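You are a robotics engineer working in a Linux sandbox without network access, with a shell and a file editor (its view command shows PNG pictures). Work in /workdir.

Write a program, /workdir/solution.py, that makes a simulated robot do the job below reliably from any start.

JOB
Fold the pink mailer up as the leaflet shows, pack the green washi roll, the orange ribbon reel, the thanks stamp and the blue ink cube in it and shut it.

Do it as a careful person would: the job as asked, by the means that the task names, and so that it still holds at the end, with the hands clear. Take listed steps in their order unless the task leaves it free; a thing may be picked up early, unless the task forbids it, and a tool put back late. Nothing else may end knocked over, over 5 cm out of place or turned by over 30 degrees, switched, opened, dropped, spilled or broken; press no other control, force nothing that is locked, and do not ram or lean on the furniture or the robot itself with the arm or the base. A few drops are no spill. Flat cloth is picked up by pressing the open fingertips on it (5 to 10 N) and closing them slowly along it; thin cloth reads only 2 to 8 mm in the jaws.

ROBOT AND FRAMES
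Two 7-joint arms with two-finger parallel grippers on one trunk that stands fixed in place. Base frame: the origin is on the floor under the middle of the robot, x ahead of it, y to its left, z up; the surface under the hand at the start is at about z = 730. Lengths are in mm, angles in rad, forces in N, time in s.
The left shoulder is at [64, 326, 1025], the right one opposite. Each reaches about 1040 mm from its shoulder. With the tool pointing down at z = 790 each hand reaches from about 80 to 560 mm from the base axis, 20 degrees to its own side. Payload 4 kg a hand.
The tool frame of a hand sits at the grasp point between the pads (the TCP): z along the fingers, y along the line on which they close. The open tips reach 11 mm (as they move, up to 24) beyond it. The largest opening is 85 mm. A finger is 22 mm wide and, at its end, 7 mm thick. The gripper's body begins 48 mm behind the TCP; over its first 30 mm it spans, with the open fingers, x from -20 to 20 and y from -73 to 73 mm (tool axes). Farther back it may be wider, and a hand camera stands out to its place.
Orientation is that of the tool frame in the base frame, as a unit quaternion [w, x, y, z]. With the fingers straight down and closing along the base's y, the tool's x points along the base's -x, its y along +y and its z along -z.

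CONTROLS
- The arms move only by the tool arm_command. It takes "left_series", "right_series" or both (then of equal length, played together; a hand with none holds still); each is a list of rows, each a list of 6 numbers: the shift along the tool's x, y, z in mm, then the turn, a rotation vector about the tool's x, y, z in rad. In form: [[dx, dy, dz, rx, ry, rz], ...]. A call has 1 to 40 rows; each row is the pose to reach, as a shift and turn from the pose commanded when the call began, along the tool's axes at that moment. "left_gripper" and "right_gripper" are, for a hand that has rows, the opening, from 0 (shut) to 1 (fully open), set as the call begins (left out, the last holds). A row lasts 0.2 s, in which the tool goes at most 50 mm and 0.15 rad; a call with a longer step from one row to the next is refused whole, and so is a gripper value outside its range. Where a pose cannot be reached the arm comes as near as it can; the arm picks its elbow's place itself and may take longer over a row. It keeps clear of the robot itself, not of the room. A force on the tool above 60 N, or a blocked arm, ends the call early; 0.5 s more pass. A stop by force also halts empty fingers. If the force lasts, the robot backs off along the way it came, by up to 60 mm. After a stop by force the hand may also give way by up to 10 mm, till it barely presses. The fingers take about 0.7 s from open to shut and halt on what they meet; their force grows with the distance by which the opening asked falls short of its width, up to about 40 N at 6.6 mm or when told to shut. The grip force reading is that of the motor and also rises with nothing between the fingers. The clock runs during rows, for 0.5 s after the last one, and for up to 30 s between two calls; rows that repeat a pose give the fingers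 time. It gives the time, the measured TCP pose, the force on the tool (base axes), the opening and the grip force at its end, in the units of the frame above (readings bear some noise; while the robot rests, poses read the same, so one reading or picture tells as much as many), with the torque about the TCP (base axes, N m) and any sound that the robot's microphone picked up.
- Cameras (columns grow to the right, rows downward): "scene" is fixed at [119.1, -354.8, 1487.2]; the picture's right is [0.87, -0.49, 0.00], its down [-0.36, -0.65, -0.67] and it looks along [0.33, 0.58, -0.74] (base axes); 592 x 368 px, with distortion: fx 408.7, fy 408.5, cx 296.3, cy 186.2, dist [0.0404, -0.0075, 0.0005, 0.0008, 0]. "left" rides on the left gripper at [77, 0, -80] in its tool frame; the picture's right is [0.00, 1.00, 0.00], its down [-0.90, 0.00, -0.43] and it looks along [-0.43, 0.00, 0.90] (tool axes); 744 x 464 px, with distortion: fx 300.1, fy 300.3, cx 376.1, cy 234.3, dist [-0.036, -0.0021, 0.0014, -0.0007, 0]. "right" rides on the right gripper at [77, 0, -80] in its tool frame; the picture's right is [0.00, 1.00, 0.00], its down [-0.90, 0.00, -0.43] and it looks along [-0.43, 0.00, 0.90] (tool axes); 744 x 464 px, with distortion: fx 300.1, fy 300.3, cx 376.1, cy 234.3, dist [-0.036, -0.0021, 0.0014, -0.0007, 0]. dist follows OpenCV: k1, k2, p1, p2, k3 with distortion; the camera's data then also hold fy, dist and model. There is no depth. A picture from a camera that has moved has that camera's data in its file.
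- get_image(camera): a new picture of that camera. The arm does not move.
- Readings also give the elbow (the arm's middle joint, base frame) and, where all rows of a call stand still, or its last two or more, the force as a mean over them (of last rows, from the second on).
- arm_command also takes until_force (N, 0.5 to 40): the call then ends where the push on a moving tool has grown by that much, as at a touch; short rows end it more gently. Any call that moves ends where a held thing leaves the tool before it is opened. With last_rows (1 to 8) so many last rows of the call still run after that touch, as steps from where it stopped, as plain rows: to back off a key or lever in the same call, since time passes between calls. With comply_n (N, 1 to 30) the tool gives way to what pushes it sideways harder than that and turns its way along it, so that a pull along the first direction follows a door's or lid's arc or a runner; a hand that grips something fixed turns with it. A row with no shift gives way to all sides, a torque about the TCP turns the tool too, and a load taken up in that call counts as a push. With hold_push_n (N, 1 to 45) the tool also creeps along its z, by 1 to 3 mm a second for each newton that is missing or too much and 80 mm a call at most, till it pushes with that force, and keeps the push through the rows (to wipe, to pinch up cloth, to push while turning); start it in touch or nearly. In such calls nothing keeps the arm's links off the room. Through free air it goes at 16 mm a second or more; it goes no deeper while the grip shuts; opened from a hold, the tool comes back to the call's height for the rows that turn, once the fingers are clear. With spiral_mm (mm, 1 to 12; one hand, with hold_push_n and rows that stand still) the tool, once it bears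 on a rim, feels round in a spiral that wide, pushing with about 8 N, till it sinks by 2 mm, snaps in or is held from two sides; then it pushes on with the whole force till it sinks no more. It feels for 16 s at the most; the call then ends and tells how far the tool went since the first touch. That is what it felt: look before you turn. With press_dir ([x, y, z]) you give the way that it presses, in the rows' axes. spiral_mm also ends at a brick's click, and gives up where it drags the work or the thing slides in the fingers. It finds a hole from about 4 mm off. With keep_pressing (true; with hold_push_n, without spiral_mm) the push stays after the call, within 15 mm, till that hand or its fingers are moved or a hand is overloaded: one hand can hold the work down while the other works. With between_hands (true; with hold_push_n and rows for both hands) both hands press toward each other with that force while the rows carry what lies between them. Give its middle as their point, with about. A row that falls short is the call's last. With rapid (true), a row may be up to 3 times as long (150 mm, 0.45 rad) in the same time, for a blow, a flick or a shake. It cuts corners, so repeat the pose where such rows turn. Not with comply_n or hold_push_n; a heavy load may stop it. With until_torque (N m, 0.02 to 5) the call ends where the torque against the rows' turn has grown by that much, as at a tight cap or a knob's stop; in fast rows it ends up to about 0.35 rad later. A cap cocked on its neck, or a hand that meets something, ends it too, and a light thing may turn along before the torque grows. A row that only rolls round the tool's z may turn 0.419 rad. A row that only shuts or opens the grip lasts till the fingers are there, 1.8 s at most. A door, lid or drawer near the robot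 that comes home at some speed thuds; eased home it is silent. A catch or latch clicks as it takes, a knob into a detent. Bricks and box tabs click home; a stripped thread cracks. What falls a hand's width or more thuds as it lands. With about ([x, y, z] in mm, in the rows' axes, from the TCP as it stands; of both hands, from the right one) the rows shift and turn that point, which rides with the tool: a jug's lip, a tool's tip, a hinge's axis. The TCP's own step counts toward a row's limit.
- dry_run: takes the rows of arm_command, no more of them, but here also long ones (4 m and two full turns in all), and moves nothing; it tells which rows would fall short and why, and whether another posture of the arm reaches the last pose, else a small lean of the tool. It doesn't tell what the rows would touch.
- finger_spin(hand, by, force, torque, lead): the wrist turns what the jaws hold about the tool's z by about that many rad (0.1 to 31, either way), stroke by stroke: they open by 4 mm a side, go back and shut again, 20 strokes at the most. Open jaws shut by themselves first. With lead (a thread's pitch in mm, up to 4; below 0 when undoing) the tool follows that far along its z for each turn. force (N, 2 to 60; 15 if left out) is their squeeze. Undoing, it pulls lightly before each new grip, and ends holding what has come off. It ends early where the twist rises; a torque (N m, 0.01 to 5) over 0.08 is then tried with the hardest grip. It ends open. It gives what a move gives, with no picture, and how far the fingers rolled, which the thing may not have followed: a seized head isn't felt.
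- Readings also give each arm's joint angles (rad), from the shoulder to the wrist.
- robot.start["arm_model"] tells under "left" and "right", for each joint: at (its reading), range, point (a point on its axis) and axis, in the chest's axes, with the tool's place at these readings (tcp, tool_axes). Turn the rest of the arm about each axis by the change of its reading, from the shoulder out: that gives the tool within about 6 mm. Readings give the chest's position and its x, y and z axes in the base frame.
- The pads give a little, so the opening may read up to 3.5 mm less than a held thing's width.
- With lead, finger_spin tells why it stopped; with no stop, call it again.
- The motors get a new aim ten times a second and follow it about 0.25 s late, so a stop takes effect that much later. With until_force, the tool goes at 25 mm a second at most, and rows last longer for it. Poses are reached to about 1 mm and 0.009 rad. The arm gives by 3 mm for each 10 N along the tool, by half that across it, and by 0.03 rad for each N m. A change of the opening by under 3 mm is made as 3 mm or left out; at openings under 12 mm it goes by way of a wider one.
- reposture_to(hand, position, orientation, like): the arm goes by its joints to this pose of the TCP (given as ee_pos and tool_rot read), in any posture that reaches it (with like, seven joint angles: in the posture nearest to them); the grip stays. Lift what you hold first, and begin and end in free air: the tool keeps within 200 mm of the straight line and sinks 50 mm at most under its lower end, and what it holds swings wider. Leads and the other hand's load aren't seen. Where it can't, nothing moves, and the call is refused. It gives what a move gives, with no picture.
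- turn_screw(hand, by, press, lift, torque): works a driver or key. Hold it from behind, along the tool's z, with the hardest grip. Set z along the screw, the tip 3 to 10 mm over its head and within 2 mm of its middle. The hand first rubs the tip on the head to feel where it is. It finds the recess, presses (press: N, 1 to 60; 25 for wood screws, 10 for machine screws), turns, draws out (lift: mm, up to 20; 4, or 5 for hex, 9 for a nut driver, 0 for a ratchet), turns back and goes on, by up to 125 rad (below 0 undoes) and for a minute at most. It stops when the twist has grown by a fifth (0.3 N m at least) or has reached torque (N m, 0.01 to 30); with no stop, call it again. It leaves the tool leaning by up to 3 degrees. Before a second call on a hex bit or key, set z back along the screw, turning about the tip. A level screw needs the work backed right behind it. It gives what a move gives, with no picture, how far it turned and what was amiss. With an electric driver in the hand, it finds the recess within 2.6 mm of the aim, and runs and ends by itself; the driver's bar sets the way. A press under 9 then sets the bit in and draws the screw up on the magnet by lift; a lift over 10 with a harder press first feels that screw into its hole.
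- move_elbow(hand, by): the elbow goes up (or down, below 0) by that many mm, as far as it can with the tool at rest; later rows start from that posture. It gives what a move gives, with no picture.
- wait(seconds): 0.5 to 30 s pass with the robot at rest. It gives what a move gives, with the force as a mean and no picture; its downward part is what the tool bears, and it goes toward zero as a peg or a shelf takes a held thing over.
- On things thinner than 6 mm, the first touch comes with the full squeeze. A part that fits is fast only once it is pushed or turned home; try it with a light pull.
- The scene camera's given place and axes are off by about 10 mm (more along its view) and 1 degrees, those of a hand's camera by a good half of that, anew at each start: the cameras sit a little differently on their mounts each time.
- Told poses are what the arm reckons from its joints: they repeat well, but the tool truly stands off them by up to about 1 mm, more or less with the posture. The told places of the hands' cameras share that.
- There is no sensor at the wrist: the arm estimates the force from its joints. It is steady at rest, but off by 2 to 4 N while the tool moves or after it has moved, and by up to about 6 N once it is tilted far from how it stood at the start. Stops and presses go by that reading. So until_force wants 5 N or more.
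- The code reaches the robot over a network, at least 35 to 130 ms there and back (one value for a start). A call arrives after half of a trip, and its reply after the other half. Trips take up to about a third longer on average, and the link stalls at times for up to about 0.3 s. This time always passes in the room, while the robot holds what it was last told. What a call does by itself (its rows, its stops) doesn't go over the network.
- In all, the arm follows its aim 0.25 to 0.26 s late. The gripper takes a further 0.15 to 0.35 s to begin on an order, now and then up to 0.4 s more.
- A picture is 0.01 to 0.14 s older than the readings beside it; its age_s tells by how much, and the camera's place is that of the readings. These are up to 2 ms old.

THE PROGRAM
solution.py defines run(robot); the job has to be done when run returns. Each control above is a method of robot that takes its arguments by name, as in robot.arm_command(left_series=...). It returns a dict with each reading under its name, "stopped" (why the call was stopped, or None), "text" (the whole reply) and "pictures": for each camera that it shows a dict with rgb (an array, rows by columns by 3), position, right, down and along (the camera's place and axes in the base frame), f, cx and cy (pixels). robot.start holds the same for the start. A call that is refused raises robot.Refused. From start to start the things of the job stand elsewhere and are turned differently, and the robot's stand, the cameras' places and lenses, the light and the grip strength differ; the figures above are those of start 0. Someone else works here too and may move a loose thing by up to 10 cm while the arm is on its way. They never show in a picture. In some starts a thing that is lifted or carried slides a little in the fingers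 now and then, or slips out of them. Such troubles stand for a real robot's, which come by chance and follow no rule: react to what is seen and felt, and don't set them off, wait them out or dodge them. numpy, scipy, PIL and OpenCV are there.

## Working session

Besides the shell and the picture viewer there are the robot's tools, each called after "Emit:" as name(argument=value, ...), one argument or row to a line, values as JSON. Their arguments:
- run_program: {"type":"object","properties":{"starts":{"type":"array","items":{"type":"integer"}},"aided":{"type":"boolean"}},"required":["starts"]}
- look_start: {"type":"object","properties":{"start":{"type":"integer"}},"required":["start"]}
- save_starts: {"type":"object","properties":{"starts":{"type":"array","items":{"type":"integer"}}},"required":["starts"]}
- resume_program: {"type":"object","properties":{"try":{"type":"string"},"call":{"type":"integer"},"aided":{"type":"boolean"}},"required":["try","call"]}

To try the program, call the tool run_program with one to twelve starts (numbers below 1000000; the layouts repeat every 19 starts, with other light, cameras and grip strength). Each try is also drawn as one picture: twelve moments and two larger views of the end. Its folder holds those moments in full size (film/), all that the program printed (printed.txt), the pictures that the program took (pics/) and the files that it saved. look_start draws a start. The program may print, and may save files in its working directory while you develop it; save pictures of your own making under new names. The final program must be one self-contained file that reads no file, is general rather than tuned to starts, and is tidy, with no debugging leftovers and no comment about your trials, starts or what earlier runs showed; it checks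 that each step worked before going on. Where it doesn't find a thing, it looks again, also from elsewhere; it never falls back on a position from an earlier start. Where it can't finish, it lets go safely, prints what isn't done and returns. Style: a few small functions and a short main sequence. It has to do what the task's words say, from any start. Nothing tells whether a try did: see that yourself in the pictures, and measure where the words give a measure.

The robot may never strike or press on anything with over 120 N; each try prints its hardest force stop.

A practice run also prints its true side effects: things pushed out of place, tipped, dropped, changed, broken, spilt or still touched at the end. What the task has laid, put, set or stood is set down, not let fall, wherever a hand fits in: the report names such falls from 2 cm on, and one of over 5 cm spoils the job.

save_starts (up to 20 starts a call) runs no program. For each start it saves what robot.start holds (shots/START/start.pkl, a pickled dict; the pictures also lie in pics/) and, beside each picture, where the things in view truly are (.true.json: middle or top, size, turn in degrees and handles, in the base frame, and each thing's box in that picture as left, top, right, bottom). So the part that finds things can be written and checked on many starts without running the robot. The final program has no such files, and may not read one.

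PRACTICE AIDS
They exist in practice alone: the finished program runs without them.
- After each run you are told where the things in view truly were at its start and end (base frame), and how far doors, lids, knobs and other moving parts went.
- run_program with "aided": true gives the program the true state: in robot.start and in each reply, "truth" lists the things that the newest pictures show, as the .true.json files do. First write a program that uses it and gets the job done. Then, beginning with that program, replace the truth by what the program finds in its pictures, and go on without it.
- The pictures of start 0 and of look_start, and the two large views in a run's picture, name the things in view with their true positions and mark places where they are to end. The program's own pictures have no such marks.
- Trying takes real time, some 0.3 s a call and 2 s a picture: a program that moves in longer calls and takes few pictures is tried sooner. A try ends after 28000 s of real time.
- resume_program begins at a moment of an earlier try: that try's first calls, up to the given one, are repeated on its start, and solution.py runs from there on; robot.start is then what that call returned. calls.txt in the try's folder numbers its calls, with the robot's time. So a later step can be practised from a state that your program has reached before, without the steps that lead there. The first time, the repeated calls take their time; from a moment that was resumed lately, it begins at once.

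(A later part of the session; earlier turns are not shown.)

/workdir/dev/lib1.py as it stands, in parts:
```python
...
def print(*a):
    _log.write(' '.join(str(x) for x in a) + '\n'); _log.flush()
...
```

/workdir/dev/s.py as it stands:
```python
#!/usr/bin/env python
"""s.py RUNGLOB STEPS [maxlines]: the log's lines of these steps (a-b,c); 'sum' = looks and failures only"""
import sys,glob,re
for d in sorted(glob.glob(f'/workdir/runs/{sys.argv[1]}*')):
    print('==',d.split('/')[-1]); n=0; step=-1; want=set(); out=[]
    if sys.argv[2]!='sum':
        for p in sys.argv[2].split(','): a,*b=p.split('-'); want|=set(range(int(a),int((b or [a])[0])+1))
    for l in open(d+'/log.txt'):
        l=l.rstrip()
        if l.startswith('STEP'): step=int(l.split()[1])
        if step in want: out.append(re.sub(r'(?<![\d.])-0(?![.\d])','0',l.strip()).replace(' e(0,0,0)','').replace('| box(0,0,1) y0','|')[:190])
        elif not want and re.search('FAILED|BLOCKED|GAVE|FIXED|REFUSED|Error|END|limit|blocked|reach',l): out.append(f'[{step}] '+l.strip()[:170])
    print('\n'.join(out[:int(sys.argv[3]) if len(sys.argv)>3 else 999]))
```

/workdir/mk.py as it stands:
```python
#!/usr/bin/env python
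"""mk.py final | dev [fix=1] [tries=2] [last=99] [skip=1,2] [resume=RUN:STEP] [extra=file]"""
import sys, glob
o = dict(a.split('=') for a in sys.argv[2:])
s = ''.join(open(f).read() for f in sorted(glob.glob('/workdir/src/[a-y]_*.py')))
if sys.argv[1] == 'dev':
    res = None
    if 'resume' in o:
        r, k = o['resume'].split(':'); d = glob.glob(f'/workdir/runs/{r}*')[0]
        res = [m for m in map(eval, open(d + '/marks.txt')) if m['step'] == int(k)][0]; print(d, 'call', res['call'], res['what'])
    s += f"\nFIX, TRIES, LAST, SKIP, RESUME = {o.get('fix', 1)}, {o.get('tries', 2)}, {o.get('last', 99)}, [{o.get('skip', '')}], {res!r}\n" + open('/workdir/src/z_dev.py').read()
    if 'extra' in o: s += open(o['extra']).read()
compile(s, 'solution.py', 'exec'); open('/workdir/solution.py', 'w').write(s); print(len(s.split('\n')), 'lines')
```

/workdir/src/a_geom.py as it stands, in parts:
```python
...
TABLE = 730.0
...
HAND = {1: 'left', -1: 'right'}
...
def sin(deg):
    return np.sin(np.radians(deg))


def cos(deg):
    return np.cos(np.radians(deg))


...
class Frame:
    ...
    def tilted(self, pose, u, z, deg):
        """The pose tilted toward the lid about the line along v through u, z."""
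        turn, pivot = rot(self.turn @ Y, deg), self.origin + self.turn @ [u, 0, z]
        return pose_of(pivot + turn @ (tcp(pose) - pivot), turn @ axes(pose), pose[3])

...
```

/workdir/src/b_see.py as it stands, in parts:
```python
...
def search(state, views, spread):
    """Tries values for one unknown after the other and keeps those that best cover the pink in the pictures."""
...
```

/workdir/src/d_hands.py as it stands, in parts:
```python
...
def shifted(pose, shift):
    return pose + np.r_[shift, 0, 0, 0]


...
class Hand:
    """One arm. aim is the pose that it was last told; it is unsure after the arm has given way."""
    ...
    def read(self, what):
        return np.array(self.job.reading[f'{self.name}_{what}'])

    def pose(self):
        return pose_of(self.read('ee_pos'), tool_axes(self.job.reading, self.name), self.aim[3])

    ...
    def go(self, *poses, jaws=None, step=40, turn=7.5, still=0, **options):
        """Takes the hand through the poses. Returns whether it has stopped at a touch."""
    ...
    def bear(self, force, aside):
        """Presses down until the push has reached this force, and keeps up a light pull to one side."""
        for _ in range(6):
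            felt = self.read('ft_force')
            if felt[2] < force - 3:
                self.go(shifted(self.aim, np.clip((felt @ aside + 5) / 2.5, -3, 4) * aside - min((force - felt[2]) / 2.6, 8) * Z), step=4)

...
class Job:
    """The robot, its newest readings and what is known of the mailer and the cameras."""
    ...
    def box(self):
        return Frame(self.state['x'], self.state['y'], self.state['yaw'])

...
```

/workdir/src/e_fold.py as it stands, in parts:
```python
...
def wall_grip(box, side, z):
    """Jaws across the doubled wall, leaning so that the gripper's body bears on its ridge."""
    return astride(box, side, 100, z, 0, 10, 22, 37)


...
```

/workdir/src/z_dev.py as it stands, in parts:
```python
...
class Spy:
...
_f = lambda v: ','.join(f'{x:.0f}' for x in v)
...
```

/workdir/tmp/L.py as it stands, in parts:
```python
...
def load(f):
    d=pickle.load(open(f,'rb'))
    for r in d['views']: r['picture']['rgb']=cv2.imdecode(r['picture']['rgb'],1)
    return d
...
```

```bash
cd /workdir && python -c "
import cv2,numpy as np
d='runs/052_start10/pics/'
a=cv2.imread(d+'356_left.png');b=cv2.imread(d+'357_right.png');c=cv2.imread(d+'342_left.png');e=cv2.imread(d+'343_right.png')
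f=lambda im,x,y:cv2.resize(im[y:y+220,x:x+300],None,fx=2,fy=2,interpolation=cv2.INTER_CUBIC)
cv2.imwrite('tmp/a.png',np.vstack([np.hstack([f(a,150,100),f(b,230,100)]),np.hstack([f(c,150,100),f(e,230,100)])]))
"; cat runs/052_start10/printed.txt | tail -5; python - <<'E'
import pickle
for s in (10,2,3):
    import glob
    f=sorted(glob.glob(f'/workdir/runs/052_start{s}/look_*.pkl'))[-1]
    d=pickle.load(open(f,'rb')); print(s,{k:round(v,1) for k,v in d['truth'].items()}); print({k:(t['centre'],t['yaw'],t['tilt']) for k,t in d['things'].items() if k.split()[-1] in('cube','stamp','roll','reel')})
E
```

```text
END
10 {'x': 455.0, 'y': 202.0, 'yaw': 2.0, 'z': 731.0, 'tilt': 0, 'back': 91.2, 'lid': 76.7, 'right_back_ear': 89.6, 'right_wing': 94.3, 'right_outer': 89.6, 'left_back_ear': 89.6, 'left_wing': 95.4, 'tuck': 100.1, 'right_top': 81.0, 'left_top': 83.9, 'left_inner': 95.4, 'left_outer': 89.6, 'left_front_ear': 89.6, 'front': 89.8, 'right_inner': 98.3, 'right_front_ear': 89.6}
{'green washi roll': ([425.0, 252.0, 742.0], -176.0, 0), 'orange ribbon reel': ([426.0, 179.0, 742.0], -13.0, 0), 'thanks stamp': ([484.0, 169.0, 742.0], -177.0, 0), 'blue ink cube': ([488.0, 235.0, 742.0], 92.0, 0)}
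2 {'x': 455.0, 'y': 199.0, 'yaw': 1.0, 'z': 731.0, 'tilt': 0, 'back': 91.2, 'lid': 90.9, 'left_back_ear': 89.6, 'left_wing': 93.3, 'left_outer': 89.6, 'right_back_ear': 89.6, 'right_wing': 93.4, 'left_top': 84.1, 'tuck': 88.7, 'left_inner': 95.3, 'left_front_ear': 89.6, 'front': 89.2, 'right_inner': 103.6, 'right_top': 75.6, 'right_outer': 89.7, 'right_front_ear': 89.6}
{'green washi roll': ([427.0, 250.0, 742.0], 86.0, 0), 'orange ribbon reel': ([429.0, 176.0, 742.0], -113.0, 0), 'thanks stamp': ([482.0, 164.0, 742.0], 0.0, 0), 'blue ink cube': ([488.0, 228.0, 742.0], -89.0, 0)}
3 {'x': 454.0, 'y': 200.0, 'yaw': 0.0, 'z': 731.0, 'tilt': 0, 'back': 91.1, 'right_back_ear': 89.6, 'lid': 89.9, 'right_wing': 95.5, 'right_outer': 89.6, 'left_back_ear': 89.6, 'right_top': 80.4, 'left_wing': 92.8, 'left_outer': 89.6, 'front': 89.2, 'left_top': 83.2, 'left_inner': 96.1, 'left_front_ear': 89.6, 'right_inner': 98.9, 'right_front_ear': 89.6, 'tuck': 89.9}
{'green washi roll': ([427.0, 249.0, 742.0], 107.0, 0), 'orange ribbon reel': ([428.0, 176.0, 742.0], -101.0, 0), 'thanks stamp': ([484.0, 165.0, 742.0], 0.0, 0), 'blue ink cube': ([485.0, 229.0, 742.0], -91.0, 0)}
```

View /workdir/tmp/a.png

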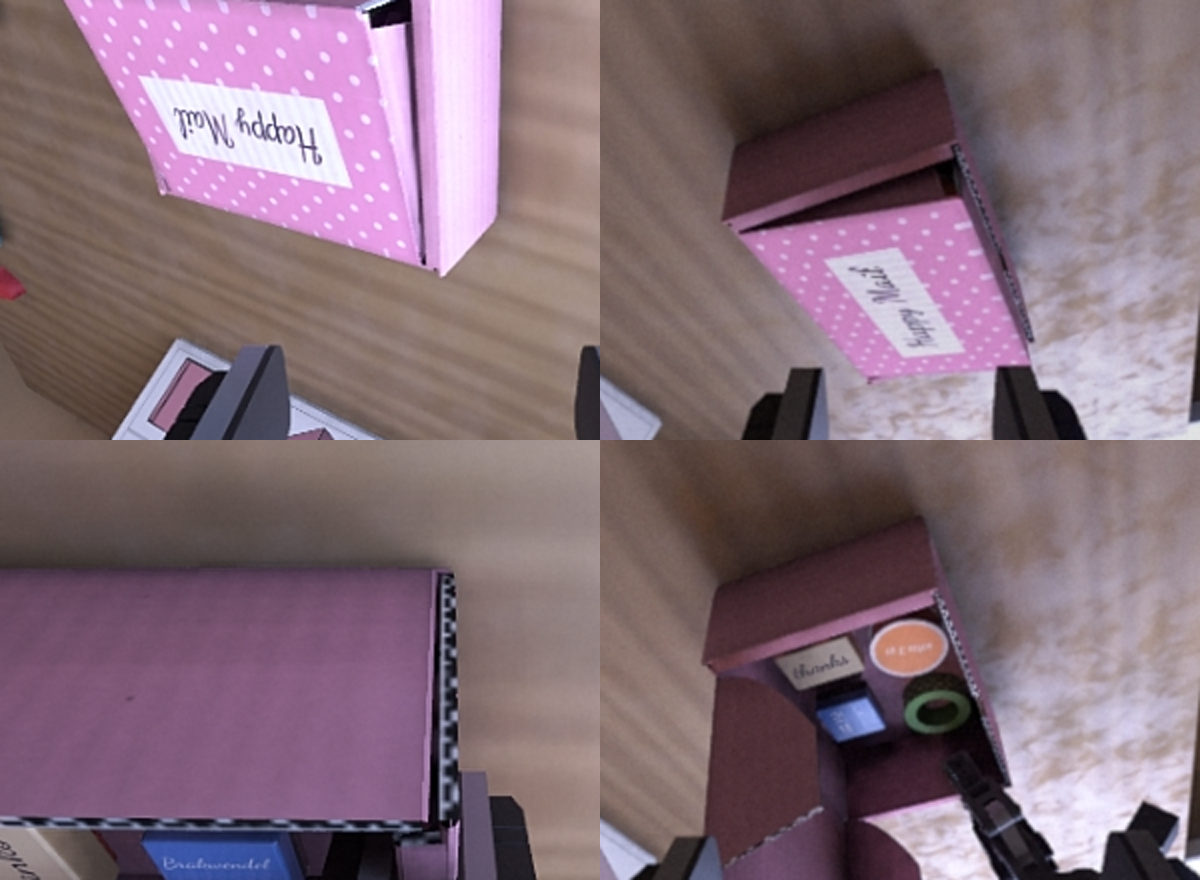

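```bash
cd /workdir && python dev/s.py "052_start5" 13 75 | cut -c1-170 | sed -n '1,64p'
```

```text
== 052_start5
STEP 13 lock the right wall try 1 t=246 real=654
125 t250 r(0,-156,44;182) F(-1,-3,-1) w85 | box(0,-2,1) y0
126 t251 r(0,-121,42;182) F(0,-2,-2) w85 | box(0,-2,1) y0
127 t255 r(-1,-97,61;182) e(-1,0,0) F(-1,-3,-2) w85 | box(0,-2,1) y0 F=59 B=58 Ro=47
128 t256 r(0,-149,119;182) F(-1,-2,-1) w85 | box(0,-2,1) y0 Ro=43
129 t257 r(0,-160,99;182) F(-2,-2,-2) w44 | box(0,-2,1) y0
130 t259 l(5,13,124;182) e(-2,0,-1) F(-1,0,0) | box(0,-2,1) y0
131 t267 l(0,110,116;-88) e(-1,0,0) F(0,-1,-1) | box(0,-2,1) y0
132 t268 l(0,110,66;-88) e(-1,0,0) F(0,0,1) w85 | box(0,-2,1) y0
133 t270 l(2,109,51;-88) e(1,1,3) F(0,0,7) w87 | box(0,-2,1) y0
134 t273 r(20,-98,66;177) e(0,0,-1) F(0,-4,0) w44 | box(0,-2,2) y0 RFe=84 RBe=83 Ro=76 Ri=81
135 t274 l(1,105,51;-88) e(1,0,2) F(-1,1,6) w73 | box(0,-2,2) y0 LFe=76 LBe=72 RFe=85 RBe=84
136 t275 l(1,100,51;-88) e(1,-1,2) F(-1,1,5) w60 | box(0,-2,2) y0 LFe=82 LBe=78
137 t277 l(1,96,49;-88) e(1,0,2) F(0,1,6) w44 | box(0,-2,2) y0 LFe=87 LBe=83 RFe=88 RBe=88
138 t278 l(1,93,46;-88) e(1,0,4) F(-3,2,10) w34 | box(0,-2,2) y0 LFe=90 LBe=86
139 t282 r(24,-80,31;182) e(1,-2,5) F(-3,-6,7) w45 | box(0,-2,1) y0 RFe=90 RBe=90 Ro=90 Rt=10 Ri=128
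140 t283 r(24,-85,30;182) e(1,-1,4) F(-2,-4,4) w33 | box(0,-2,1) y0 Ri=138
141 t284 r(23,-89,29;181) e(1,0,3) F(0,-1,4) w25 | box(0,-2,1) y0 Rt=19
142 t286 r(23,-92,29;181) e(1,1,2) F(-1,0,3) w19 | box(0,-2,1) y0 Rt=34 Ri=132
143 t288 r(23,-96,29;182) e(1,-1,2) F(-1,-3,4) w10 | box(0,-2,1) y0 Rt=54 Ri=125
144 t289 r(22,-96,26;181) e(0,-1,2) F(-1,-4,2) w10 | box(0,-2,1) y0
145 t290 r(23,-96,19;181) e(1,1,9) F(-2,-4,14) w11 | box(0,-2,1) y0 Rt=56 Ri=122
146 t292 r(22,-96,18;181) e(0,5,16) F(-2,-1,22) w10 | box(0,-2,1) y0
147 t293 r(22,-96,17;181) e(0,8,20) F(-5,-1,29) w11 | box(0,-2,1) y0 Rt=61 Ri=117
148 t294 r(22,-96,17;181) e(0,10,23) F(-3,2,31) w11 | box(0,-2,1) y0 Rt=66 Ri=112
149 t294 r(22,-96,16;181) e(0,11,24) F(-3,4,32) w11 | box(0,-2,1) y0 Rt=69 Ri=109
150 t295 r(22,-96,16;181) e(0,11,26) F(-4,3,35) w11 | box(0,-2,1) y0
151 t297 r(22,-97,16;181) e(0,10,25) F(-3,4,37) w10 | box(0,-2,1) y0
152 t298 r(22,-97,16;181) e(0,10,25) F(-3,3,37) w10 | box(0,-2,1) y0
153 t298 r(22,-97,16;181) e(0,11,29) F(-4,2,41) w10 | box(0,-2,1) y0
154 t299 r(22,-97,16;181) e(0,12,31) F(-4,3,44) w10 | box(0,-2,1) y0
155 t302 r(21,-97,17;181) e(-1,12,32) F(-1,0,2) w13 | box(-1,-2,1) y-1 Rt=66 Ri=111
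156 t303 r(21,-97,17;181) e(-1,12,32) F(-1,0,2) w13 | box(-1,-2,1) y-1
157 t304 r(20,-94,15;181) e(-2,16,38) F(-8,3,53) w14 | box(-1,-2,1) y-1 Rt=71 Ri=105
158 t306 r(20,-96,14;181) e(-2,15,37) F(-7,4,51) w11 | box(-1,-2,1) y-1 Ri=109
159 t307 r(21,-97,14;181) e(-1,14,37) F(-7,4,58) w10 | box(-1,-2,1) y0 Rt=78 Ri=103
160 t310 r(20,-97,14;181) e(-2,14,37) F(0,-2,0) w10 | box(-1,-2,1) y-1 LBe=83  !! heard: click, click
161 t311 r(20,-97,14;181) e(-2,14,37) F(1,-2,0) w10 | box(-1,-2,1) y-1
162 t312 r(21,-96,14;181) e(-1,18,45) F(-1,-3,4) w14 | box(0,-2,1) y-1 Lo=18 Rt=91 Ri=89  !! stopped in row 3 (right hand): the force on the tool passed its limit at 63 N
BLOCKED stopped in row 3 (right hand): the force on the tool passed its limit at 63 N (the readings are from after the stop); the commanded pose is now the measured one
163 t318 l(3,94,50;-88) e(1,1,3) F(-1,-1,5) w51 | box(0,-2,1) y-1 LFe=88 LBe=79
164 t320 l(0,98,95;-88) e(0,0,-1) F(0,0,0) w49 | box(0,-2,1) y-1 B=89 LFe=79
165 t321 r(22,-96,14;181) e(1,0,0) F(-1,-1,4) w26 | box(0,-2,1) y-1
166 t323 r(-8,-97,53;181) e(0,0,-1) F(-1,-1,0) w26 | box(-1,-2,1) y-1
167 t324 r(-8,-97,110;181) e(0,-1,0) F(-2,0,-2) w26 | box(-1,-2,1) y-1
168 t325 r(-36,-169,210;177) e(-1,0,0) F(0,0,1) w26 | box(-1,-2,1) y-1 F=89 lid=1
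169 t326 l(0,98,110;-88) F(0,0,-2) w49 | box(-1,-2,1) y-1
170 t334 l(-25,171,210;183) F(-1,-1,1) w49 | box(-1,-2,1) y-1
171 t335 r(-35,-169,210;177) F(-1,-1,0) w26 | box(-1,-2,1) y-1
172 t336 r(-35,-169,210;177) F(-2,-1,0) w26 | box(-1,-2,1) y-1
LOOK 174 n=[117, 105] at(415.1,312.1,1.6)  err(1.1,1.1,0.6) RFe-19 Ro-45 Rt-91 Ri-33
STEP 13 lock the right wall try 2 t=336 real=827
175 t338 l(-25,171,210;182) F(-1,0,1) w49 | box(-1,-1,1) y-1
176 t338 l(-26,171,190;182) F(-2,0,2) w49 | box(-1,-1,1) y-1
LOOK 178 n=[240, 214] at(414.9,312.4,1.4) LFe=80 LBe=82 err(0.9,1.4,0.4) LBe+5
```

```bash
cd /workdir && python dev/s.py "052_start8" 13 75 | cut -c1-150 | sed -n '14,32p'; python dev/s.py "052_start3" 1 75 | cut -c1-150
```

```text
136 t272 l(0,102,51;-88) e(0,1,2) F(0,2,6) w57 | box(-1,-1,2) y0 LFe=80 LBe=78 RFe=86 RBe=86
137 t274 l(0,98,49;-88) e(0,1,3) F(1,2,6) w44 | box(-1,-1,2) y0 LFe=85 LBe=82 RFe=88
138 t276 l(0,94,45;-88) e(0,1,3) F(-1,2,7) w30 | box(-1,-1,2) y0 LFe=89 LBe=86 RBe=89
139 t279 r(24,-79,30;182) e(1,-1,4) F(-1,-4,3) w45 | box(-1,-1,1) y0 RFe=90 Ro=90 Rt=9 Ri=130
140 t281 r(22,-84,28;182) e(0,0,2) F(-2,-3,2) w30 | box(-1,-1,1) y0 Rt=12 Ri=140
141 t283 r(22,-92,28;181) e(0,-3,1) F(-4,-1,0) w18 | box(0,-1,1) y0 Rt=36 Ri=131
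142 t284 r(22,-92,28;181) e(0,1,1) F(-2,4,-1) w16 | box(0,-1,1) y0 Rt=41 Ri=129
143 t286 r(22,-95,27;182) F(-2,3,-3) w9 | box(0,-1,2) y0 Rt=57 Ri=123
144 t288 r(21,-95,24;181) e(-1,0,0) F(-3,1,-1) w10 | box(0,-1,1) y0 Rt=54
145 t289 r(23,-96,19;182) e(1,1,9) F(-5,-1,10) w9 | box(0,-1,1) y0 Rt=58
146 t290 r(23,-95,18;181) e(1,4,16) F(-7,-1,21) w10 | box(0,-1,1) y0 Rt=60 Ri=120
147 t292 r(23,-96,17;181) e(1,6,21) F(-6,0,27) w10 | box(0,-1,1) y0 Rt=64 Ri=116
148 t292 r(23,-96,17;181) e(1,8,24) F(-7,2,30) w10 | box(0,-1,1) y0 Rt=68 Ri=112
149 t293 r(22,-96,16;181) e(0,10,26) F(-6,3,33) w10 | box(0,-1,1) y0
150 t294 r(22,-95,16;181) e(0,11,27) F(-6,4,34) w10 | box(0,-1,1) y0
151 t300 r(23,-96,16;181) e(1,10,26) F(-6,3,34) w10 | box(0,-1,1) y0 Rt=70 Ri=110
152 t301 r(23,-96,16;181) e(1,10,26) F(-6,3,34) w10 | box(0,-1,1) y0
153 t302 r(23,-95,16;181) e(1,12,31) F(-8,2,40) w10 | box(0,-1,1) y0
154 t303 r(23,-95,16;181) e(1,13,33) F(-8,2,44) w10 | box(0,-1,1) y0
== 052_start3
STEP 1 lift the front wall try 1 t=32 real=65
15 t36 l(36,-10,130;30) F(-1,1,1) |
16 t38 l(36,-10,10;30) F(0,1,1) |
17 t39 l(36,-10,7;30) e(0,0,-3) F(-5,5,28) |
LOOK 19 n=[84, 66] at(414.4,191.9,15.5)  err(-0.6,-1.1,0.5)
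20 t41 r(-142,-29,110;105) e(0,1,0) F(0,2,1) | box(1,1,1) y-1
21 t44 r(-132,-29,3;106) e(-7,1,4) F(-10,-2,11) | box(1,1,1) y-1
22 t46 r(-130,-29,3;106) e(-5,1,4) F(-16,-2,13) | box(3,0,1) y-1
23 t50 r(-40,-31,37;105) e(65,-1,-18) F(0,2,0) | box(12,0,1) y0 F=4
24 t52 r(-111,-30,68;105) e(-1,1,0) F(1,1,0) | box(12,0,1) y0
LOOK 26 n=[78, 38] at(424.9,194.2,16.5) F=4 err(-1.1,-0.8,0.5)
FAILED lift the front wall
STEP 1 lift the front wall try 2 t=52 real=121
27 t55 r(-142,-29,110;106) e(0,1,0) F(1,3,0) | box(1,0,1) y-1
28 t57 r(-137,-28,3;107) e(-12,2,4) F(-17,-4,15) | box(1,0,1) y-1
29 t59 r(-137,-28,3;107) e(-12,2,4) F(-17,-4,16) | box(1,0,1) y-1
30 t64 r(-95,-28,57;107) e(9,2,2) F(-7,-2,10) | box(1,0,1) y0 F=69
31 t65 r(-161,-29,83;107) e(1,-1,-1) F(0,1,0) | box(1,0,1) y0 F=32
LOOK 33 n=[75, 46] at(425.9,194.4,16.6) F=31 err(-0.1,-0.6,-0.4)
```

```bash
cd /workdir && for s in 0 2 3 5 6 8 10; do echo "== $s"; python - <<E
import re
L=open('runs/052_start$s/log.txt').read().split('\n')
for i,l in enumerate(L):
    if 'heard' in l:
        out=[]
        for k in range(i-7,i+3):
            m=re.search(r'\((.*?);.*?e\((.*?)\) F\((.*?)\) w?(\d*)',L[k]); t=re.search(r'[RL]t=(\d+)',L[k])
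            if m: out.append(f"z{m[1].split(',')[2]} d{m[2].split(',')[2]} F{m[3].split(',')[1]},{m[3].split(',')[2]} w{m[4]}"+(f" T{t[1]}" if t else '')+(' *' if k==i else ''))
        print(l.split()[2][0],' | '.join(out))
E
done
```

```text
== 0
r z30 d4 F-2,4 w31 T9 | z31 d4 F1,2 w24 T21 | z31 d4 F0,2 w17 T37 | z29 d2 F-1,2 w9 T55 | z26 d2 F2,1 w15 T50 | z18 d8 F1,16 w10 T58 | z16 d14 F2,0 w10 T74 | z15 d13 F-1,21 w10 T80 * | z15 d19 F2,1 w10 | z15 d18 F-0,27 w10 T84
l z26 d-1 F-3,-1 w32 T12 | z26 d-1 F-4,-1 w24 T27 | z27 d-0 F-5,-1 w16 T41 | z26 d-1 F-3,-1 w9 T55 | z24 d-0 F-4,-1 w10 | z18 d8 F-1,0 w10 T59 | z17 d7 F-5,18 w9 T62 | z15 d12 F-6,27 w10 T81 * | z15 d15 F-6,33 w10 T87 | z14 d16 F-6,36 w10
== 2
r z17 d19 F2,29 w10 T63 | z16 d21 F3,32 w10 T69 | z16 d22 F3,34 w10 | z16 d22 F4,34 w10 | z16 d22 F-0,34 w10 | z16 d26 F5,40 w10 | z16 d29 F-3,41 w10 T71 | z14 d30 F8,44 w10 T80 * | z17 d-2 F-1,1 w10 T82 | z19 d-0 F1,1 w22
l z30 d4 F2,10 w45 T9 | z27 d1 F1,6 w32 T11 | z27 d0 F-2,3 w25 T22 | z27 d0 F-3,3 w18 T38 | z27 d-0 F-0,2 w9 T56 | z25 d1 F-1,2 w11 | z18 d8 F-4,19 w10 T59 | z15 d11 F-5,28 w10 T82 * | z14 d14 F-2,6 w10 T87 | z15 d14 F-5,38 w10
== 3
r z30 d4 F-3,5 w32 | z30 d3 F-2,3 w25 T19 | z29 d2 F-1,2 w18 T37 | z27 d0 F-2,2 w9 T56 | z25 d1 F0,-0 w11 | z18 d8 F-1,14 w10 | z16 d14 F-1,23 w10 T65 | z15 d18 F3,27 w10 T81 * | z14 d21 F3,32 w10 | z14 d22 F-2,2 w10 T85
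l z25 d-1 F2,1 w32 T12 | z25 d-1 F-2,0 w25 T25 | z26 d-1 F-3,0 w18 T39 | z26 d-1 F-2,1 w9 T58 | z23 d-1 F-3,1 w11 T55 | z18 d8 F-3,2 w9 T61 | z17 d7 F-6,18 w9 T69 | z15 d12 F-7,30 w10 T86 * | z15 d13 F-5,34 w10 | z18 d-1 F-1,0 w10 T88
== 5
r z16 d29 F2,41 w10 | z16 d31 F3,44 w10 | z17 d32 F0,2 w13 T66 | z17 d32 F0,2 w13 | z15 d38 F3,53 w14 T71 | z14 d37 F4,51 w11 | z14 d37 F4,58 w10 T78 | z14 d37 F-2,0 w10 * | z14 d37 F-2,0 w10 | z14 d45 F-3,4 w14 T91
l z25 d-1 F-1,3 w32 T12 | z26 d-1 F-3,2 w24 T27 | z26 d-1 F-3,1 w16 T41 | z25 d-2 F-2,1 w9 T57 | z23 d-1 F-4,2 w10 | z18 d8 F0,5 w9 T61 | z17 d7 F-5,21 w9 T62 | z15 d11 F-5,30 w10 T81 * | z15 d13 F-3,34 w10 T86 | z18 d-1 F-1,1 w10
== 6
r z27 d0 F3,-2 w25 T24 | z27 d-0 F-2,-0 w18 T37 | z27 d-0 F-4,1 w10 T54 | z23 d-1 F-3,-2 w12 T52 | z18 d8 F-4,11 w10 T60 | z18 d16 F-4,-0 w10 T64 | z17 d15 F-3,-1 w10 T66 | z16 d14 F-2,19 w10 T81 * | z15 d20 F-3,28 w10 T85 | z15 d23 F1,30 w10
l z26 d-0 F-1,2 w31 T12 | z26 d-0 F-4,-1 w24 T25 | z27 d-0 F-4,-2 w18 T37 | z26 d-1 F-3,-1 w10 T56 | z24 d0 F-2,-1 w11 | z17 d7 F-6,19 w9 T60 | z17 d14 F-3,5 w10 T65 | z15 d11 F-7,31 w10 T87 * | z14 d13 F-5,34 w10 | z18 d-1 F-1,-0 w10
== 8
r z16 d26 F3,34 w10 T70 | z16 d26 F3,34 w10 | z16 d31 F2,40 w10 | z16 d33 F2,44 w10 | z16 d34 F3,-2 w13 T66 | z16 d34 F3,-2 w13 | z14 d39 F2,54 w14 T71 | z13 d39 F-0,2 w9 T82 * | z47 d0 F1,6 w48
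l z27 d-0 F-1,1 w11 T50 | z27 d-0 F-2,-0 w12 T48 | z27 d-0 F-0,1 w9 T57 | z24 d0 F-1,0 w11 T53 | z18 d8 F-1,2 w12 | z18 d8 F-4,18 w10 T57 | z17 d13 F-4,31 w10 T69 | z15 d14 F-4,33 w10 T81 * | z18 d-1 F2,-0 w10 | z19 d-0 F2,-0 w10
== 10
r z17 d15 F-2,22 w10 T58 | z17 d20 F1,28 w10 T61 | z16 d22 F1,32 w10 T69 | z16 d24 F3,34 w10 | z15 d24 F2,33 w10 T71 | z15 d23 F3,36 w10 T74 | z14 d27 F0,34 w10 T79 | z14 d31 F2,41 w10 T83 * | z13 d32 F1,44 w10 T86 | z18 d-1 F-4,-1 w10
l z30 d4 F0,8 w45 T8 | z27 d1 F0,1 w32 T11 | z27 d0 F-3,-2 w25 T22 | z28 d1 F-4,-1 w17 T39 | z27 d-0 F-2,-1 w9 T56 | z25 d1 F-1,-1 w10 | z17 d7 F-5,17 w10 T58 | z15 d12 F-2,2 w10 T81 * | z14 d12 F-7,28 w10 T87 | z14 d14 F-6,35 w10 T89
```

```bash
cd /workdir && for s in 0 2 3 5 6 8 10; do echo "== $s $(python dev/s.py 052_start$s 13 60 | grep -v LOOK | grep -oE ' (F|B)=[0-9]+' | tr -d '\n')"; python dev/s.py 052_start$s 13 60 | grep -E ' l\(.*w(3[0-9]|2[0-9]) ' | head -1 | cut -c1-120; done; python - <<'E'
import pickle,glob
for s in (0,2,3,5,6,8,10):
    M=[eval(l) for l in open(f'/workdir/runs/052_start{s}/marks.txt')]
    m=[m for m in M if m['step']==13][0]; T=m['truth']; S=m['state']
    print(s,m['call'],'F,B',T['front'],T['back'],'ears',[T[k] for k in ('left_front_ear','left_back_ear','right_front_ear','right_back_ear')],'err',round(S['x']-T['x'],1),round(S['y']-T['y'],1),round(S['yaw']-T['yaw'],1))
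E
```

```text
== 0  F=60 B=57 F=90 B=88
138 t277 l(3,94,46;-88) e(3,1,4) F(-1,0,9) w34 | box(0,-1,2) y0 LFe=90 LBe=86 RFe=89 RBe=88
== 2  F=58 B=56 F=91 B=89
138 t274 l(1,93,46;-88) e(1,0,4) F(2,0,9) w35 | box(-1,0,2) y0 LFe=91 LBe=86 RFe=89
== 3  F=59 B=56 F=90 B=89
145 t283 l(1,93,44;-88) e(1,0,3) F(0,2,7) w33 | box(-1,0,2) y0 LFe=89 LBe=87
== 5  F=59 B=58 B=89 F=89
138 t278 l(1,93,46;-88) e(1,0,4) F(-3,2,10) w34 | box(0,-2,2) y0 LFe=90 LBe=86
== 6  F=59 B=57 F=89 B=88
138 t273 l(2,93,44;-88) e(2,0,2) F(-2,1,8) w35 | box(-1,0,2) y0 LFe=90 LBe=86
== 8  F=59 B=56 B=90 F=90
138 t276 l(0,94,45;-88) e(0,1,3) F(-1,2,7) w30 | box(-1,-1,2) y0 LFe=89 LBe=86 RBe=89
== 10  F=59 B=57 F=91 B=89
137 t293 l(1,98,49;-88) e(1,1,3) F(1,1,6) w37 | box(0,0,2) y0 LFe=84 LBe=87 RFe=88 RBe=88
0 124 F,B 62.3 60.0 ears [72.3, 67.7, 73.1, 68.5] err -0.2 0.9 -0.5
2 124 F,B 61.6 59.4 ears [71.9, 67.8, 69.2, 68.0] err -0.1 0.2 -0.2
3 131 F,B 62.1 59.6 ears [69.8, 68.3, 69.4, 68.4] err 0.1 -0.0 0.3
5 124 F,B 62.2 60.3 ears [71.9, 67.5, 70.3, 71.5] err 0.2 1.8 -0.3
6 124 F,B 61.8 60.2 ears [72.4, 68.2, 69.1, 68.4] err 1.2 0.8 0.3
8 124 F,B 61.9 60.0 ears [69.6, 68.4, 69.7, 68.1] err 0.4 0.7 -0.3
10 124 F,B 60.8 60.7 ears [70.3, 71.5, 70.4, 69.4] err 0.1 -0.2 -0.2
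```

```bash
cd /workdir && cp solution.py tmp/solution_052.py && cat > solution.py <<'E'
def run(robot):
    seen = {}
    for c in ('scene', 'left', 'right'):
        r = robot.get_image(camera=c)
        for t in r.get('truth', []):
            if 'mailer' in t['name']: seen[t['name'][12:]] = t.get('now')
    print(seen)
E
grep -nE '^ *(138|139|143|150) ' runs/052_start5/calls.txt | cut -c1-150
```

```text
138:138 277.9 s arm_command
139:139 281.9 s arm_command
143:143 287.6 s arm_command
150:150 295.1 s arm_command
```

Emit:
resume_program(
  try="052_start5",
  call=150,
  aided=true,
)

```text
start 5: the program ran to its end; ended at 295 s after 3 calls; force stops 0; side effects: swap box left back ear is still touched; swap box right side is still touched; swap box right roll is still touched; swap box right inner is still touched; swap box left front ear is still touched; swap box left dust is still touched; picture: runs/053_start5/film.png
truly, at the start (base frame, mm): pink mailer middle [460.0, 176.0, 731.0], turned -98.0 degrees; green washi roll middle [417.0, -289.0, 743.0], turned -179.0 degrees; pink mailer inside top [464.0, 175.0, 733.0], turned -98.0 degrees; orange ribbon reel middle [500.0, -187.0, 743.0], turned -19.0 degrees; thanks stamp middle [503.0, -287.0, 743.0], turned 7.0 degrees; blue ink cube middle [414.0, -189.0, 743.0], turned -5.0 degrees; pink mailer right back ear middle [538.0, 41.0, 731.0], turned to 0.0 degrees (shut 90.0, open 0.0); pink mailer back wall middle [555.0, 163.0, 731.0], turned to -0.0 degrees (shut 90.0, open 0.0); pink mailer right outer wall middle [443.0, 47.0, 731.0], turned to 0.0 degrees (shut 90.0, open 0.0); pink mailer right lid wing middle [635.0, 41.0, 731.0], turned to 0.0 degrees (shut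 90.0, open 0.0); pink mailer lid middle [648.0, 151.0, 731.0], turned to -0.0 degrees (shut 90.0, open 0.0); pink mailer right wall top middle [439.0, 12.0, 731.0], turned to 0.0 degrees (shut 90.0, open 0.0); teal t-shirt middle [688.0, -349.0, 763.0], its own corners (two of the hem, then the upper outer ends) [[609.0, -297.0, 732.0], [784.0, -276.0, 735.0], [755.0, -345.0, 731.0], [667.0, -353.0, 731.0]], the middle of its top edge [752.0, -366.0, 732.0], 18% lying open; bamboo tray middle [458.0, -238.0, 737.0], turned 1.0 degrees; pink mailer right inner wall middle [434.0, -22.0, 731.0], turned to 0.0 degrees (shut 90.0, open 0.0); pink mailer right front ear middle [351.0, 66.0, 731.0], turned to -0.0 degrees (shut 90.0, open 0.0)
truly, at the end (base frame, mm): pink mailer middle [415.0, 311.0, 731.0], turned -88.0 degrees; green washi roll middle [417.0, -289.0, 743.0], turned -179.0 degrees; pink mailer inside top [419.0, 311.0, 733.0], turned -88.0 degrees; orange ribbon reel middle [500.0, -187.0, 743.0], turned -19.0 degrees; thanks stamp middle [503.0, -287.0, 743.0], turned 7.0 degrees; blue ink cube middle [414.0, -189.0, 743.0], turned -5.0 degrees; pink mailer right inner wall middle [418.0, 220.0, 766.0], turned to 108.7 degrees (shut 90.0, open 0.0); pink mailer right outer wall middle [418.0, 213.0, 763.0], turned to 89.8 degrees (shut 90.0, open 0.0); pink mailer right wall top middle [418.0, 216.0, 796.0], turned to 69.5 degrees (shut 90.0, open 0.0); pink mailer right front ear middle [383.0, 215.0, 761.0], turned to 89.6 degrees (shut 90.0, open 0.0); pink mailer left front ear middle [377.0, 405.0, 761.0], turned to 90.8 degrees (shut 90.0, open 0.0); pink mailer left back ear middle [447.0, 409.0, 762.0], turned to 86.7 degrees (shut 90.0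, open 0.0); pink mailer left outer wall middle [411.0, 439.0, 742.0], turned to 19.4 degrees (shut 90.0, open 0.0); pink mailer left inner wall middle [410.0, 481.0, 785.0], turned to 59.2 degrees (shut 90.0, open 0.0); pink mailer left wall top middle [410.0, 472.0, 754.0], turned to 0.3 degrees (shut 90.0, open 0.0); pink mailer left lid wing middle [475.0, 424.0, 858.0], turned to 0.0 degrees (shut 90.0, open 0.0)
truly, parts that move: pink mailer right back ear turns from 90 (shut) to 0 (open) degrees: 0 at the start, -1.4 to 136.7 on the way, 89.6 at the end; pink mailer back wall turns from 90 (shut) to 0 (open) degrees: -0 at the start, -0 to 62.1 on the way, 57.5 at the end; pink mailer right outer wall turns from 90 (shut) to 0 (open) degrees: 0 at the start, -0.2 to 90.5 on the way, 89.8 at the end; pink mailer right lid wing turns from 90 (shut) to 0 (open) degrees: 0 at the start, 0 to 0.6 on the way, 0.5 at the end; pink mailer lid turns from 90 (shut) to 0 (open) degrees: -0 at the start, -0 to 14.2 on the way, 3.1 at the end; pink mailer right wall top turns from 90 (shut) to 0 (open) degrees: 0 at the start, -0.4 to 69.5 on the way, 69.5 at the end; pink mailer right inner wall turns from 90 (shut) to 0 (open) degrees: 0 at the start, 0 to 145.4 on the way, 108.7 at the end; pink mailer right front ear turns from 90 (shut) to 0 (open) degrees: -0 at the start, -0 to 139.4 on the way, 89.6 at the end
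{'': None, 'inside': None, 'right inner wall': 108.7, 'right outer wall': 89.8, 'right back ear': 89.6, 'right wall top': 69.5, 'right front ear': 89.6, 'left front ear': 90.8, 'left back ear': 86.7, 'left outer wall': 19.4, 'left inner wall': 59.2, 'left wall top': 0.3, 'left lid wing': 0.0}
```

```bash
cd /workdir && cat > tmp/x_base.py <<'E'

def detail(job, side=-1, tag=''):
    T = job.robot.T; n = HAND[side]; o, t, i = T[n + '_outer'], T[n + '_top'], T[n + '_inner']; h = job.hands[side]
    v = 98 + 63 * cos(o) + 7 * cos(o + t) + 64 * cos(o + t + i); z = 1.5 + 63 * sin(o) + 7 * sin(o + t) + 64 * sin(o + t + i)
    print(f"{tag} O{o:.1f} T{t:.1f} tab({v:.2f},{z:.1f}) w{h.read('gripper_width'):.1f} g{h.read('grasp_force'):.0f} F({_f(h.read('ft_force') @ job.box.turn)}) z{h.pose()[2] - TABLE:.1f} c{job.clicks}")
_send2 = Hand.send
def send2(self, rows, options):
    try: return _send2(self, rows, options)
    finally: detail(self.job, tag=(f"j{options['right_gripper'] * 85:.0f}" if 'right_gripper' in options else '  ') + (' stop' if self.job.reading['stopped'] else ''))
Hand.send = send2
def run(robot):
    global JOB
    job = JOB = Job(Spy(robot)); job.state = RESUME['state']; job.robot.T = {**RESUME['truth'], **job.robot.T}
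    job.reading = {**RESUME['reading'], **{k: v for k, v in robot.start.items() if k != 'text'}, 'text': ''}
    job.right.aim = wall_grip(job.box, -1, 27); job.left.aim = job.left.pose()
    try: variant(job, job.right, job.box, -1, job.box.turn @ -Y)
    except Blocked as e: print('BLOCKED', e)
E
cat > tmp/x1.py <<'E'
exec_ = None
def variant(job, hand, box, side, outward):
    hand.go(still=1)
    hand.go(wall_grip(box, side, 24), jaws=9, still=2)
    hand.go(shifted(wall_grip(box, side, 10), 2 * outward), step=5)
    hand.bear(36, outward)
    hand.go(jaws=0, still=2)
    base = hand.aim
    for d in (6, -6):
        if not job.clicks: hand.go(shifted(base, d * outward), base, step=4)
    for a in (4, -4):
        if not job.clicks: hand.go(box.tilted(base, 30, 25, a), base, turn=2)
E
cat tmp/x_base.py tmp/x1.py > tmp/x.py; ./mk.py dev fix=0 resume=052_start5:13 extra=tmp/x.py
```

```text
/workdir/runs/052_start5 call 124 lock the right wall
1203 lines
```

Emit:
resume_program(
  try="052_start5",
  call=143,
  aided=true,
)

```text
start 5: the program ran to its end; ended at 303 s after 12 calls; force stops 0; side effects: swap box left back ear is still touched; swap box right side is still touched; swap box right roll is still touched; swap box right inner is still touched; swap box left front ear is still touched; swap box left dust is still touched; picture: runs/054_start5/film.png
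truly, at the start (base frame, mm): pink mailer middle [460.0, 176.0, 731.0], turned -98.0 degrees; green washi roll middle [417.0, -289.0, 743.0], turned -179.0 degrees; pink mailer inside top [464.0, 175.0, 733.0], turned -98.0 degrees; orange ribbon reel middle [500.0, -187.0, 743.0], turned -19.0 degrees; thanks stamp middle [503.0, -287.0, 743.0], turned 7.0 degrees; blue ink cube middle [414.0, -189.0, 743.0], turned -5.0 degrees; pink mailer right back ear middle [538.0, 41.0, 731.0], turned to 0.0 degrees (shut 90.0, open 0.0); pink mailer back wall middle [555.0, 163.0, 731.0], turned to -0.0 degrees (shut 90.0, open 0.0); pink mailer right outer wall middle [443.0, 47.0, 731.0], turned to 0.0 degrees (shut 90.0, open 0.0); pink mailer right lid wing middle [635.0, 41.0, 731.0], turned to 0.0 degrees (shut 90.0, open 0.0); pink mailer lid middle [648.0, 151.0, 731.0], turned to -0.0 degrees (shut 90.0, open 0.0); pink mailer right wall top middle [439.0, 12.0, 731.0], turned to 0.0 degrees (shut 90.0, open 0.0); teal t-shirt middle [688.0, -349.0, 763.0], its own corners (two of the hem, then the upper outer ends) [[609.0, -297.0, 732.0], [784.0, -276.0, 735.0], [755.0, -345.0, 731.0], [667.0, -353.0, 731.0]], the middle of its top edge [752.0, -366.0, 732.0], 18% lying open; bamboo tray middle [458.0, -238.0, 737.0], turned 1.0 degrees; pink mailer right inner wall middle [434.0, -22.0, 731.0], turned to 0.0 degrees (shut 90.0, open 0.0); pink mailer right front ear middle [351.0, 66.0, 731.0], turned to -0.0 degrees (shut 90.0, open 0.0)
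truly, at the end (base frame, mm): pink mailer middle [415.0, 311.0, 731.0], turned -88.0 degrees; green washi roll middle [417.0, -289.0, 743.0], turned -179.0 degrees; pink mailer inside top [419.0, 311.0, 733.0], turned -88.0 degrees; orange ribbon reel middle [500.0, -187.0, 743.0], turned -19.0 degrees; thanks stamp middle [503.0, -287.0, 743.0], turned 7.0 degrees; blue ink cube middle [414.0, -189.0, 743.0], turned -5.0 degrees; pink mailer right inner wall middle [418.0, 219.0, 766.0], turned to 109.6 degrees (shut 90.0, open 0.0); pink mailer right outer wall middle [418.0, 212.0, 763.0], turned to 89.9 degrees (shut 90.0, open 0.0); pink mailer right back ear middle [453.0, 217.0, 762.0], turned to 89.6 degrees (shut 90.0, open 0.0); pink mailer right wall top middle [418.0, 216.0, 796.0], turned to 70.5 degrees (shut 90.0, open 0.0); pink mailer right front ear middle [383.0, 214.0, 761.0], turned to 89.6 degrees (shut 90.0, open 0.0); pink mailer left back ear middle [446.0, 409.0, 762.0], turned to 86.0 degrees (shut 90.0, open 0.0); pink mailer left front ear middle [377.0, 404.0, 761.0], turned to 90.3 degrees (shut 90.0, open 0.0); pink mailer left outer wall middle [410.0, 439.0, 742.0], turned to 19.4 degrees (shut 90.0, open 0.0); pink mailer left inner wall middle [408.0, 481.0, 785.0], turned to 59.2 degrees (shut 90.0, open 0.0); pink mailer left wall top middle [409.0, 472.0, 754.0], turned to 0.3 degrees (shut 90.0, open 0.0)
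truly, parts that move: pink mailer right back ear turns from 90 (shut) to 0 (open) degrees: 0 at the start, -1.4 to 136.7 on the way, 89.6 at the end; pink mailer back wall turns from 90 (shut) to 0 (open) degrees: -0 at the start, -0 to 62.1 on the way, 57.5 at the end; pink mailer right outer wall turns from 90 (shut) to 0 (open) degrees: 0 at the start, -0.2 to 90.5 on the way, 89.9 at the end; pink mailer right lid wing turns from 90 (shut) to 0 (open) degrees: 0 at the start, 0 to 0.6 on the way, 0.5 at the end; pink mailer lid turns from 90 (shut) to 0 (open) degrees: -0 at the start, -0 to 14.2 on the way, 3.1 at the end; pink mailer right wall top turns from 90 (shut) to 0 (open) degrees: 0 at the start, -0.4 to 70.5 on the way, 70.5 at the end; pink mailer right inner wall turns from 90 (shut) to 0 (open) degrees: 0 at the start, 0 to 145.4 on the way, 109.6 at the end; pink mailer right front ear turns from 90 (shut) to 0 (open) degrees: -0 at the start, -0 to 139.4 on the way, 89.6 at the end
   O90.5 T57.0 tab(91.43,4.3) w9.2 g28 F(-1,-3,3) z28.7 c0
j9 O90.5 T54.1 tab(89.18,4.6) w10.7 g7 F(-1,-2,2) z24.7 c0
   O90.4 T56.7 tab(90.12,4.3) w10.4 g6 F(-3,-3,15) z18.4 c0
   O90.4 T58.3 tab(90.24,4.1) w10.0 g6 F(-5,-2,24) z17.6 c0
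   O90.3 T60.2 tab(90.24,4.0) w10.0 g6 F(-5,1,29) z17.2 c0
   O90.1 T63.9 tab(90.37,3.6) w10.0 g6 F(-5,2,31) z16.7 c0
   O89.9 T68.9 tab(90.36,3.0) w10.0 g6 F(-5,3,34) z16.1 c0
j0 O89.9 T69.7 tab(91.55,2.9) w9.6 g42 F(-3,5,34) z15.9 c0
   O89.9 T69.9 tab(91.54,2.9) w9.6 g43 F(-3,3,31) z15.8 c0
   O89.9 T70.2 tab(91.53,2.9) w9.6 g43 F(-3,-1,31) z15.6 c0
   O89.9 T70.1 tab(91.53,2.9) w9.6 g43 F(-3,2,34) z15.5 c0
   O89.9 T70.5 tab(91.52,2.8) w9.6 g43 F(-3,2,33) z15.5 c0
```

```bash
cd /workdir && cat > tmp/x1.py <<'E'
def variant(job, hand, box, side, outward):
    hand.go(still=1)
    hand.go(wall_grip(box, side, 24), jaws=9, still=2)
    hand.go(shifted(wall_grip(box, side, 10), -2 * outward), step=5)
    for _ in range(12):
        f = hand.read('ft_force')
        if job.clicks or f[2] > 50: break
        hand.go(shifted(hand.aim, -3 * Z - .8 * outward), step=4)
E
cat tmp/x_base.py tmp/x1.py > tmp/x.py; ./mk.py dev fix=0 resume=052_start5:13 extra=tmp/x.py
```

```text
/workdir/runs/052_start5 call 124 lock the right wall
1199 lines
```

Emit:
resume_program(
  try="052_start5",
  call=143,
  aided=true,
)

```text
start 5: the program ran to its end; ended at 298 s after 9 calls; force stops 0; side effects: swap box left front ear is still touched; swap box left back ear is still touched; swap box right side is still touched; swap box right roll is still touched; picture: runs/055_start5/film.png
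truly, at the start (base frame, mm): pink mailer middle [460.0, 176.0, 731.0], turned -98.0 degrees; green washi roll middle [417.0, -289.0, 743.0], turned -179.0 degrees; pink mailer inside top [464.0, 175.0, 733.0], turned -98.0 degrees; orange ribbon reel middle [500.0, -187.0, 743.0], turned -19.0 degrees; thanks stamp middle [503.0, -287.0, 743.0], turned 7.0 degrees; blue ink cube middle [414.0, -189.0, 743.0], turned -5.0 degrees; pink mailer right back ear middle [538.0, 41.0, 731.0], turned to 0.0 degrees (shut 90.0, open 0.0); pink mailer back wall middle [555.0, 163.0, 731.0], turned to -0.0 degrees (shut 90.0, open 0.0); pink mailer right outer wall middle [443.0, 47.0, 731.0], turned to 0.0 degrees (shut 90.0, open 0.0); pink mailer right lid wing middle [635.0, 41.0, 731.0], turned to 0.0 degrees (shut 90.0, open 0.0); pink mailer lid middle [648.0, 151.0, 731.0], turned to -0.0 degrees (shut 90.0, open 0.0); pink mailer right wall top middle [439.0, 12.0, 731.0], turned to 0.0 degrees (shut 90.0, open 0.0); teal t-shirt middle [688.0, -349.0, 763.0], its own corners (two of the hem, then the upper outer ends) [[609.0, -297.0, 732.0], [784.0, -276.0, 735.0], [755.0, -345.0, 731.0], [667.0, -353.0, 731.0]], the middle of its top edge [752.0, -366.0, 732.0], 18% lying open; bamboo tray middle [458.0, -238.0, 737.0], turned 1.0 degrees; pink mailer right inner wall middle [434.0, -22.0, 731.0], turned to 0.0 degrees (shut 90.0, open 0.0); pink mailer right front ear middle [351.0, 66.0, 731.0], turned to -0.0 degrees (shut 90.0, open 0.0)
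truly, at the end (base frame, mm): pink mailer middle [415.0, 317.0, 731.0], turned -87.0 degrees; green washi roll middle [417.0, -289.0, 743.0], turned -179.0 degrees; pink mailer inside top [419.0, 317.0, 733.0], turned -87.0 degrees; orange ribbon reel middle [500.0, -187.0, 743.0], turned -19.0 degrees; thanks stamp middle [503.0, -287.0, 743.0], turned 7.0 degrees; blue ink cube middle [414.0, -189.0, 743.0], turned -5.0 degrees; pink mailer right outer wall middle [420.0, 218.0, 763.0], turned to 89.8 degrees (shut 90.0, open 0.0); pink mailer right wall top middle [420.0, 222.0, 795.0], turned to 86.3 degrees (shut 90.0, open 0.0); pink mailer right front ear middle [385.0, 220.0, 761.0], turned to 89.6 degrees (shut 90.0, open 0.0); pink mailer left back ear middle [447.0, 413.0, 762.0], turned to 91.1 degrees (shut 90.0, open 0.0); pink mailer left front ear middle [376.0, 407.0, 761.0], turned to 95.8 degrees (shut 90.0, open 0.0); pink mailer left outer wall middle [410.0, 445.0, 742.0], turned to 19.3 degrees (shut 90.0, open 0.0); pink mailer left inner wall middle [408.0, 487.0, 785.0], turned to 59.2 degrees (shut 90.0, open 0.0); pink mailer left wall top middle [408.0, 478.0, 754.0], turned to 0.3 degrees (shut 90.0, open 0.0); pink mailer left lid wing middle [476.0, 430.0, 858.0], turned to -0.1 degrees (shut 90.0, open 0.0); pink mailer back wall middle [480.0, 320.0, 763.0], turned to 88.6 degrees (shut 90.0, open 0.0)
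truly, parts that move: pink mailer right back ear turns from 90 (shut) to 0 (open) degrees: 0 at the start, 0 to 0 on the way, 0 at the end; pink mailer back wall turns from 90 (shut) to 0 (open) degrees: -0 at the start, -0 to 88.6 on the way, 88.6 at the end; pink mailer right outer wall turns from 90 (shut) to 0 (open) degrees: 0 at the start, 0 to 90.5 on the way, 89.8 at the end; pink mailer right lid wing turns from 90 (shut) to 0 (open) degrees: 0 at the start, 0 to 0 on the way, 0 at the end; pink mailer lid turns from 90 (shut) to 0 (open) degrees: -0 at the start, -0 to -0 on the way, -0 at the end; pink mailer right wall top turns from 90 (shut) to 0 (open) degrees: 0 at the start, 0 to 86.3 on the way, 86.3 at the end; pink mailer right inner wall turns from 90 (shut) to 0 (open) degrees: 0 at the start, 0 to 124.7 on the way, 94.1 at the end; pink mailer right front ear turns from 90 (shut) to 0 (open) degrees: -0 at the start, -0 to 90.1 on the way, 89.6 at the end
   O90.5 T57.0 tab(91.43,4.3) w9.2 g28 F(-1,-3,3) z28.7 c0
j9 O90.5 T54.1 tab(89.18,4.6) w10.7 g7 F(-1,-2,2) z24.7 c0
   O90.4 T56.9 tab(89.99,4.3) w10.4 g7 F(-4,-8,16) z18.4 c0
   O90.4 T58.0 tab(90.15,4.2) w10.0 g7 F(-6,-11,20) z18.0 c0
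   O90.4 T61.8 tab(90.14,3.8) w10.0 g7 F(-7,-12,24) z17.3 c0
   O90.1 T67.8 tab(90.29,3.1) w10.0 g6 F(-6,-11,27) z16.5 c0
   O90.0 T68.6 tab(90.03,3.1) w10.0 g7 F(-7,-12,30) z16.1 c0
   stop O90.0 T68.8 tab(91.03,3.0) w10.0 g4 F(-2,-3,3) z16.1 c0
   O89.7 T86.2 tab(91.35,1.0) w10.4 g9 F(-6,-12,34) z14.6 c2
```

```bash
cd /workdir && cat > tmp/x1.py <<'E'
def variant(job, hand, box, side, outward):
    hand.go(wall_grip(box, side, 24), jaws=7, still=2)
    hand.go(shifted(wall_grip(box, side, 10), 2 * outward), step=5)
    for _ in range(12):
        f = hand.read('ft_force')
        if job.clicks or f[2] > 50: break
        hand.go(shifted(hand.aim, -4 * Z + np.clip((f @ outward + 2) / 2.5, -3, 4) * outward), step=4)
E
cat tmp/x_base.py tmp/x1.py > tmp/x.py; ./mk.py dev fix=0 resume=052_start5:13 extra=tmp/x.py
```

```text
/workdir/runs/052_start5 call 124 lock the right wall
1198 lines
```

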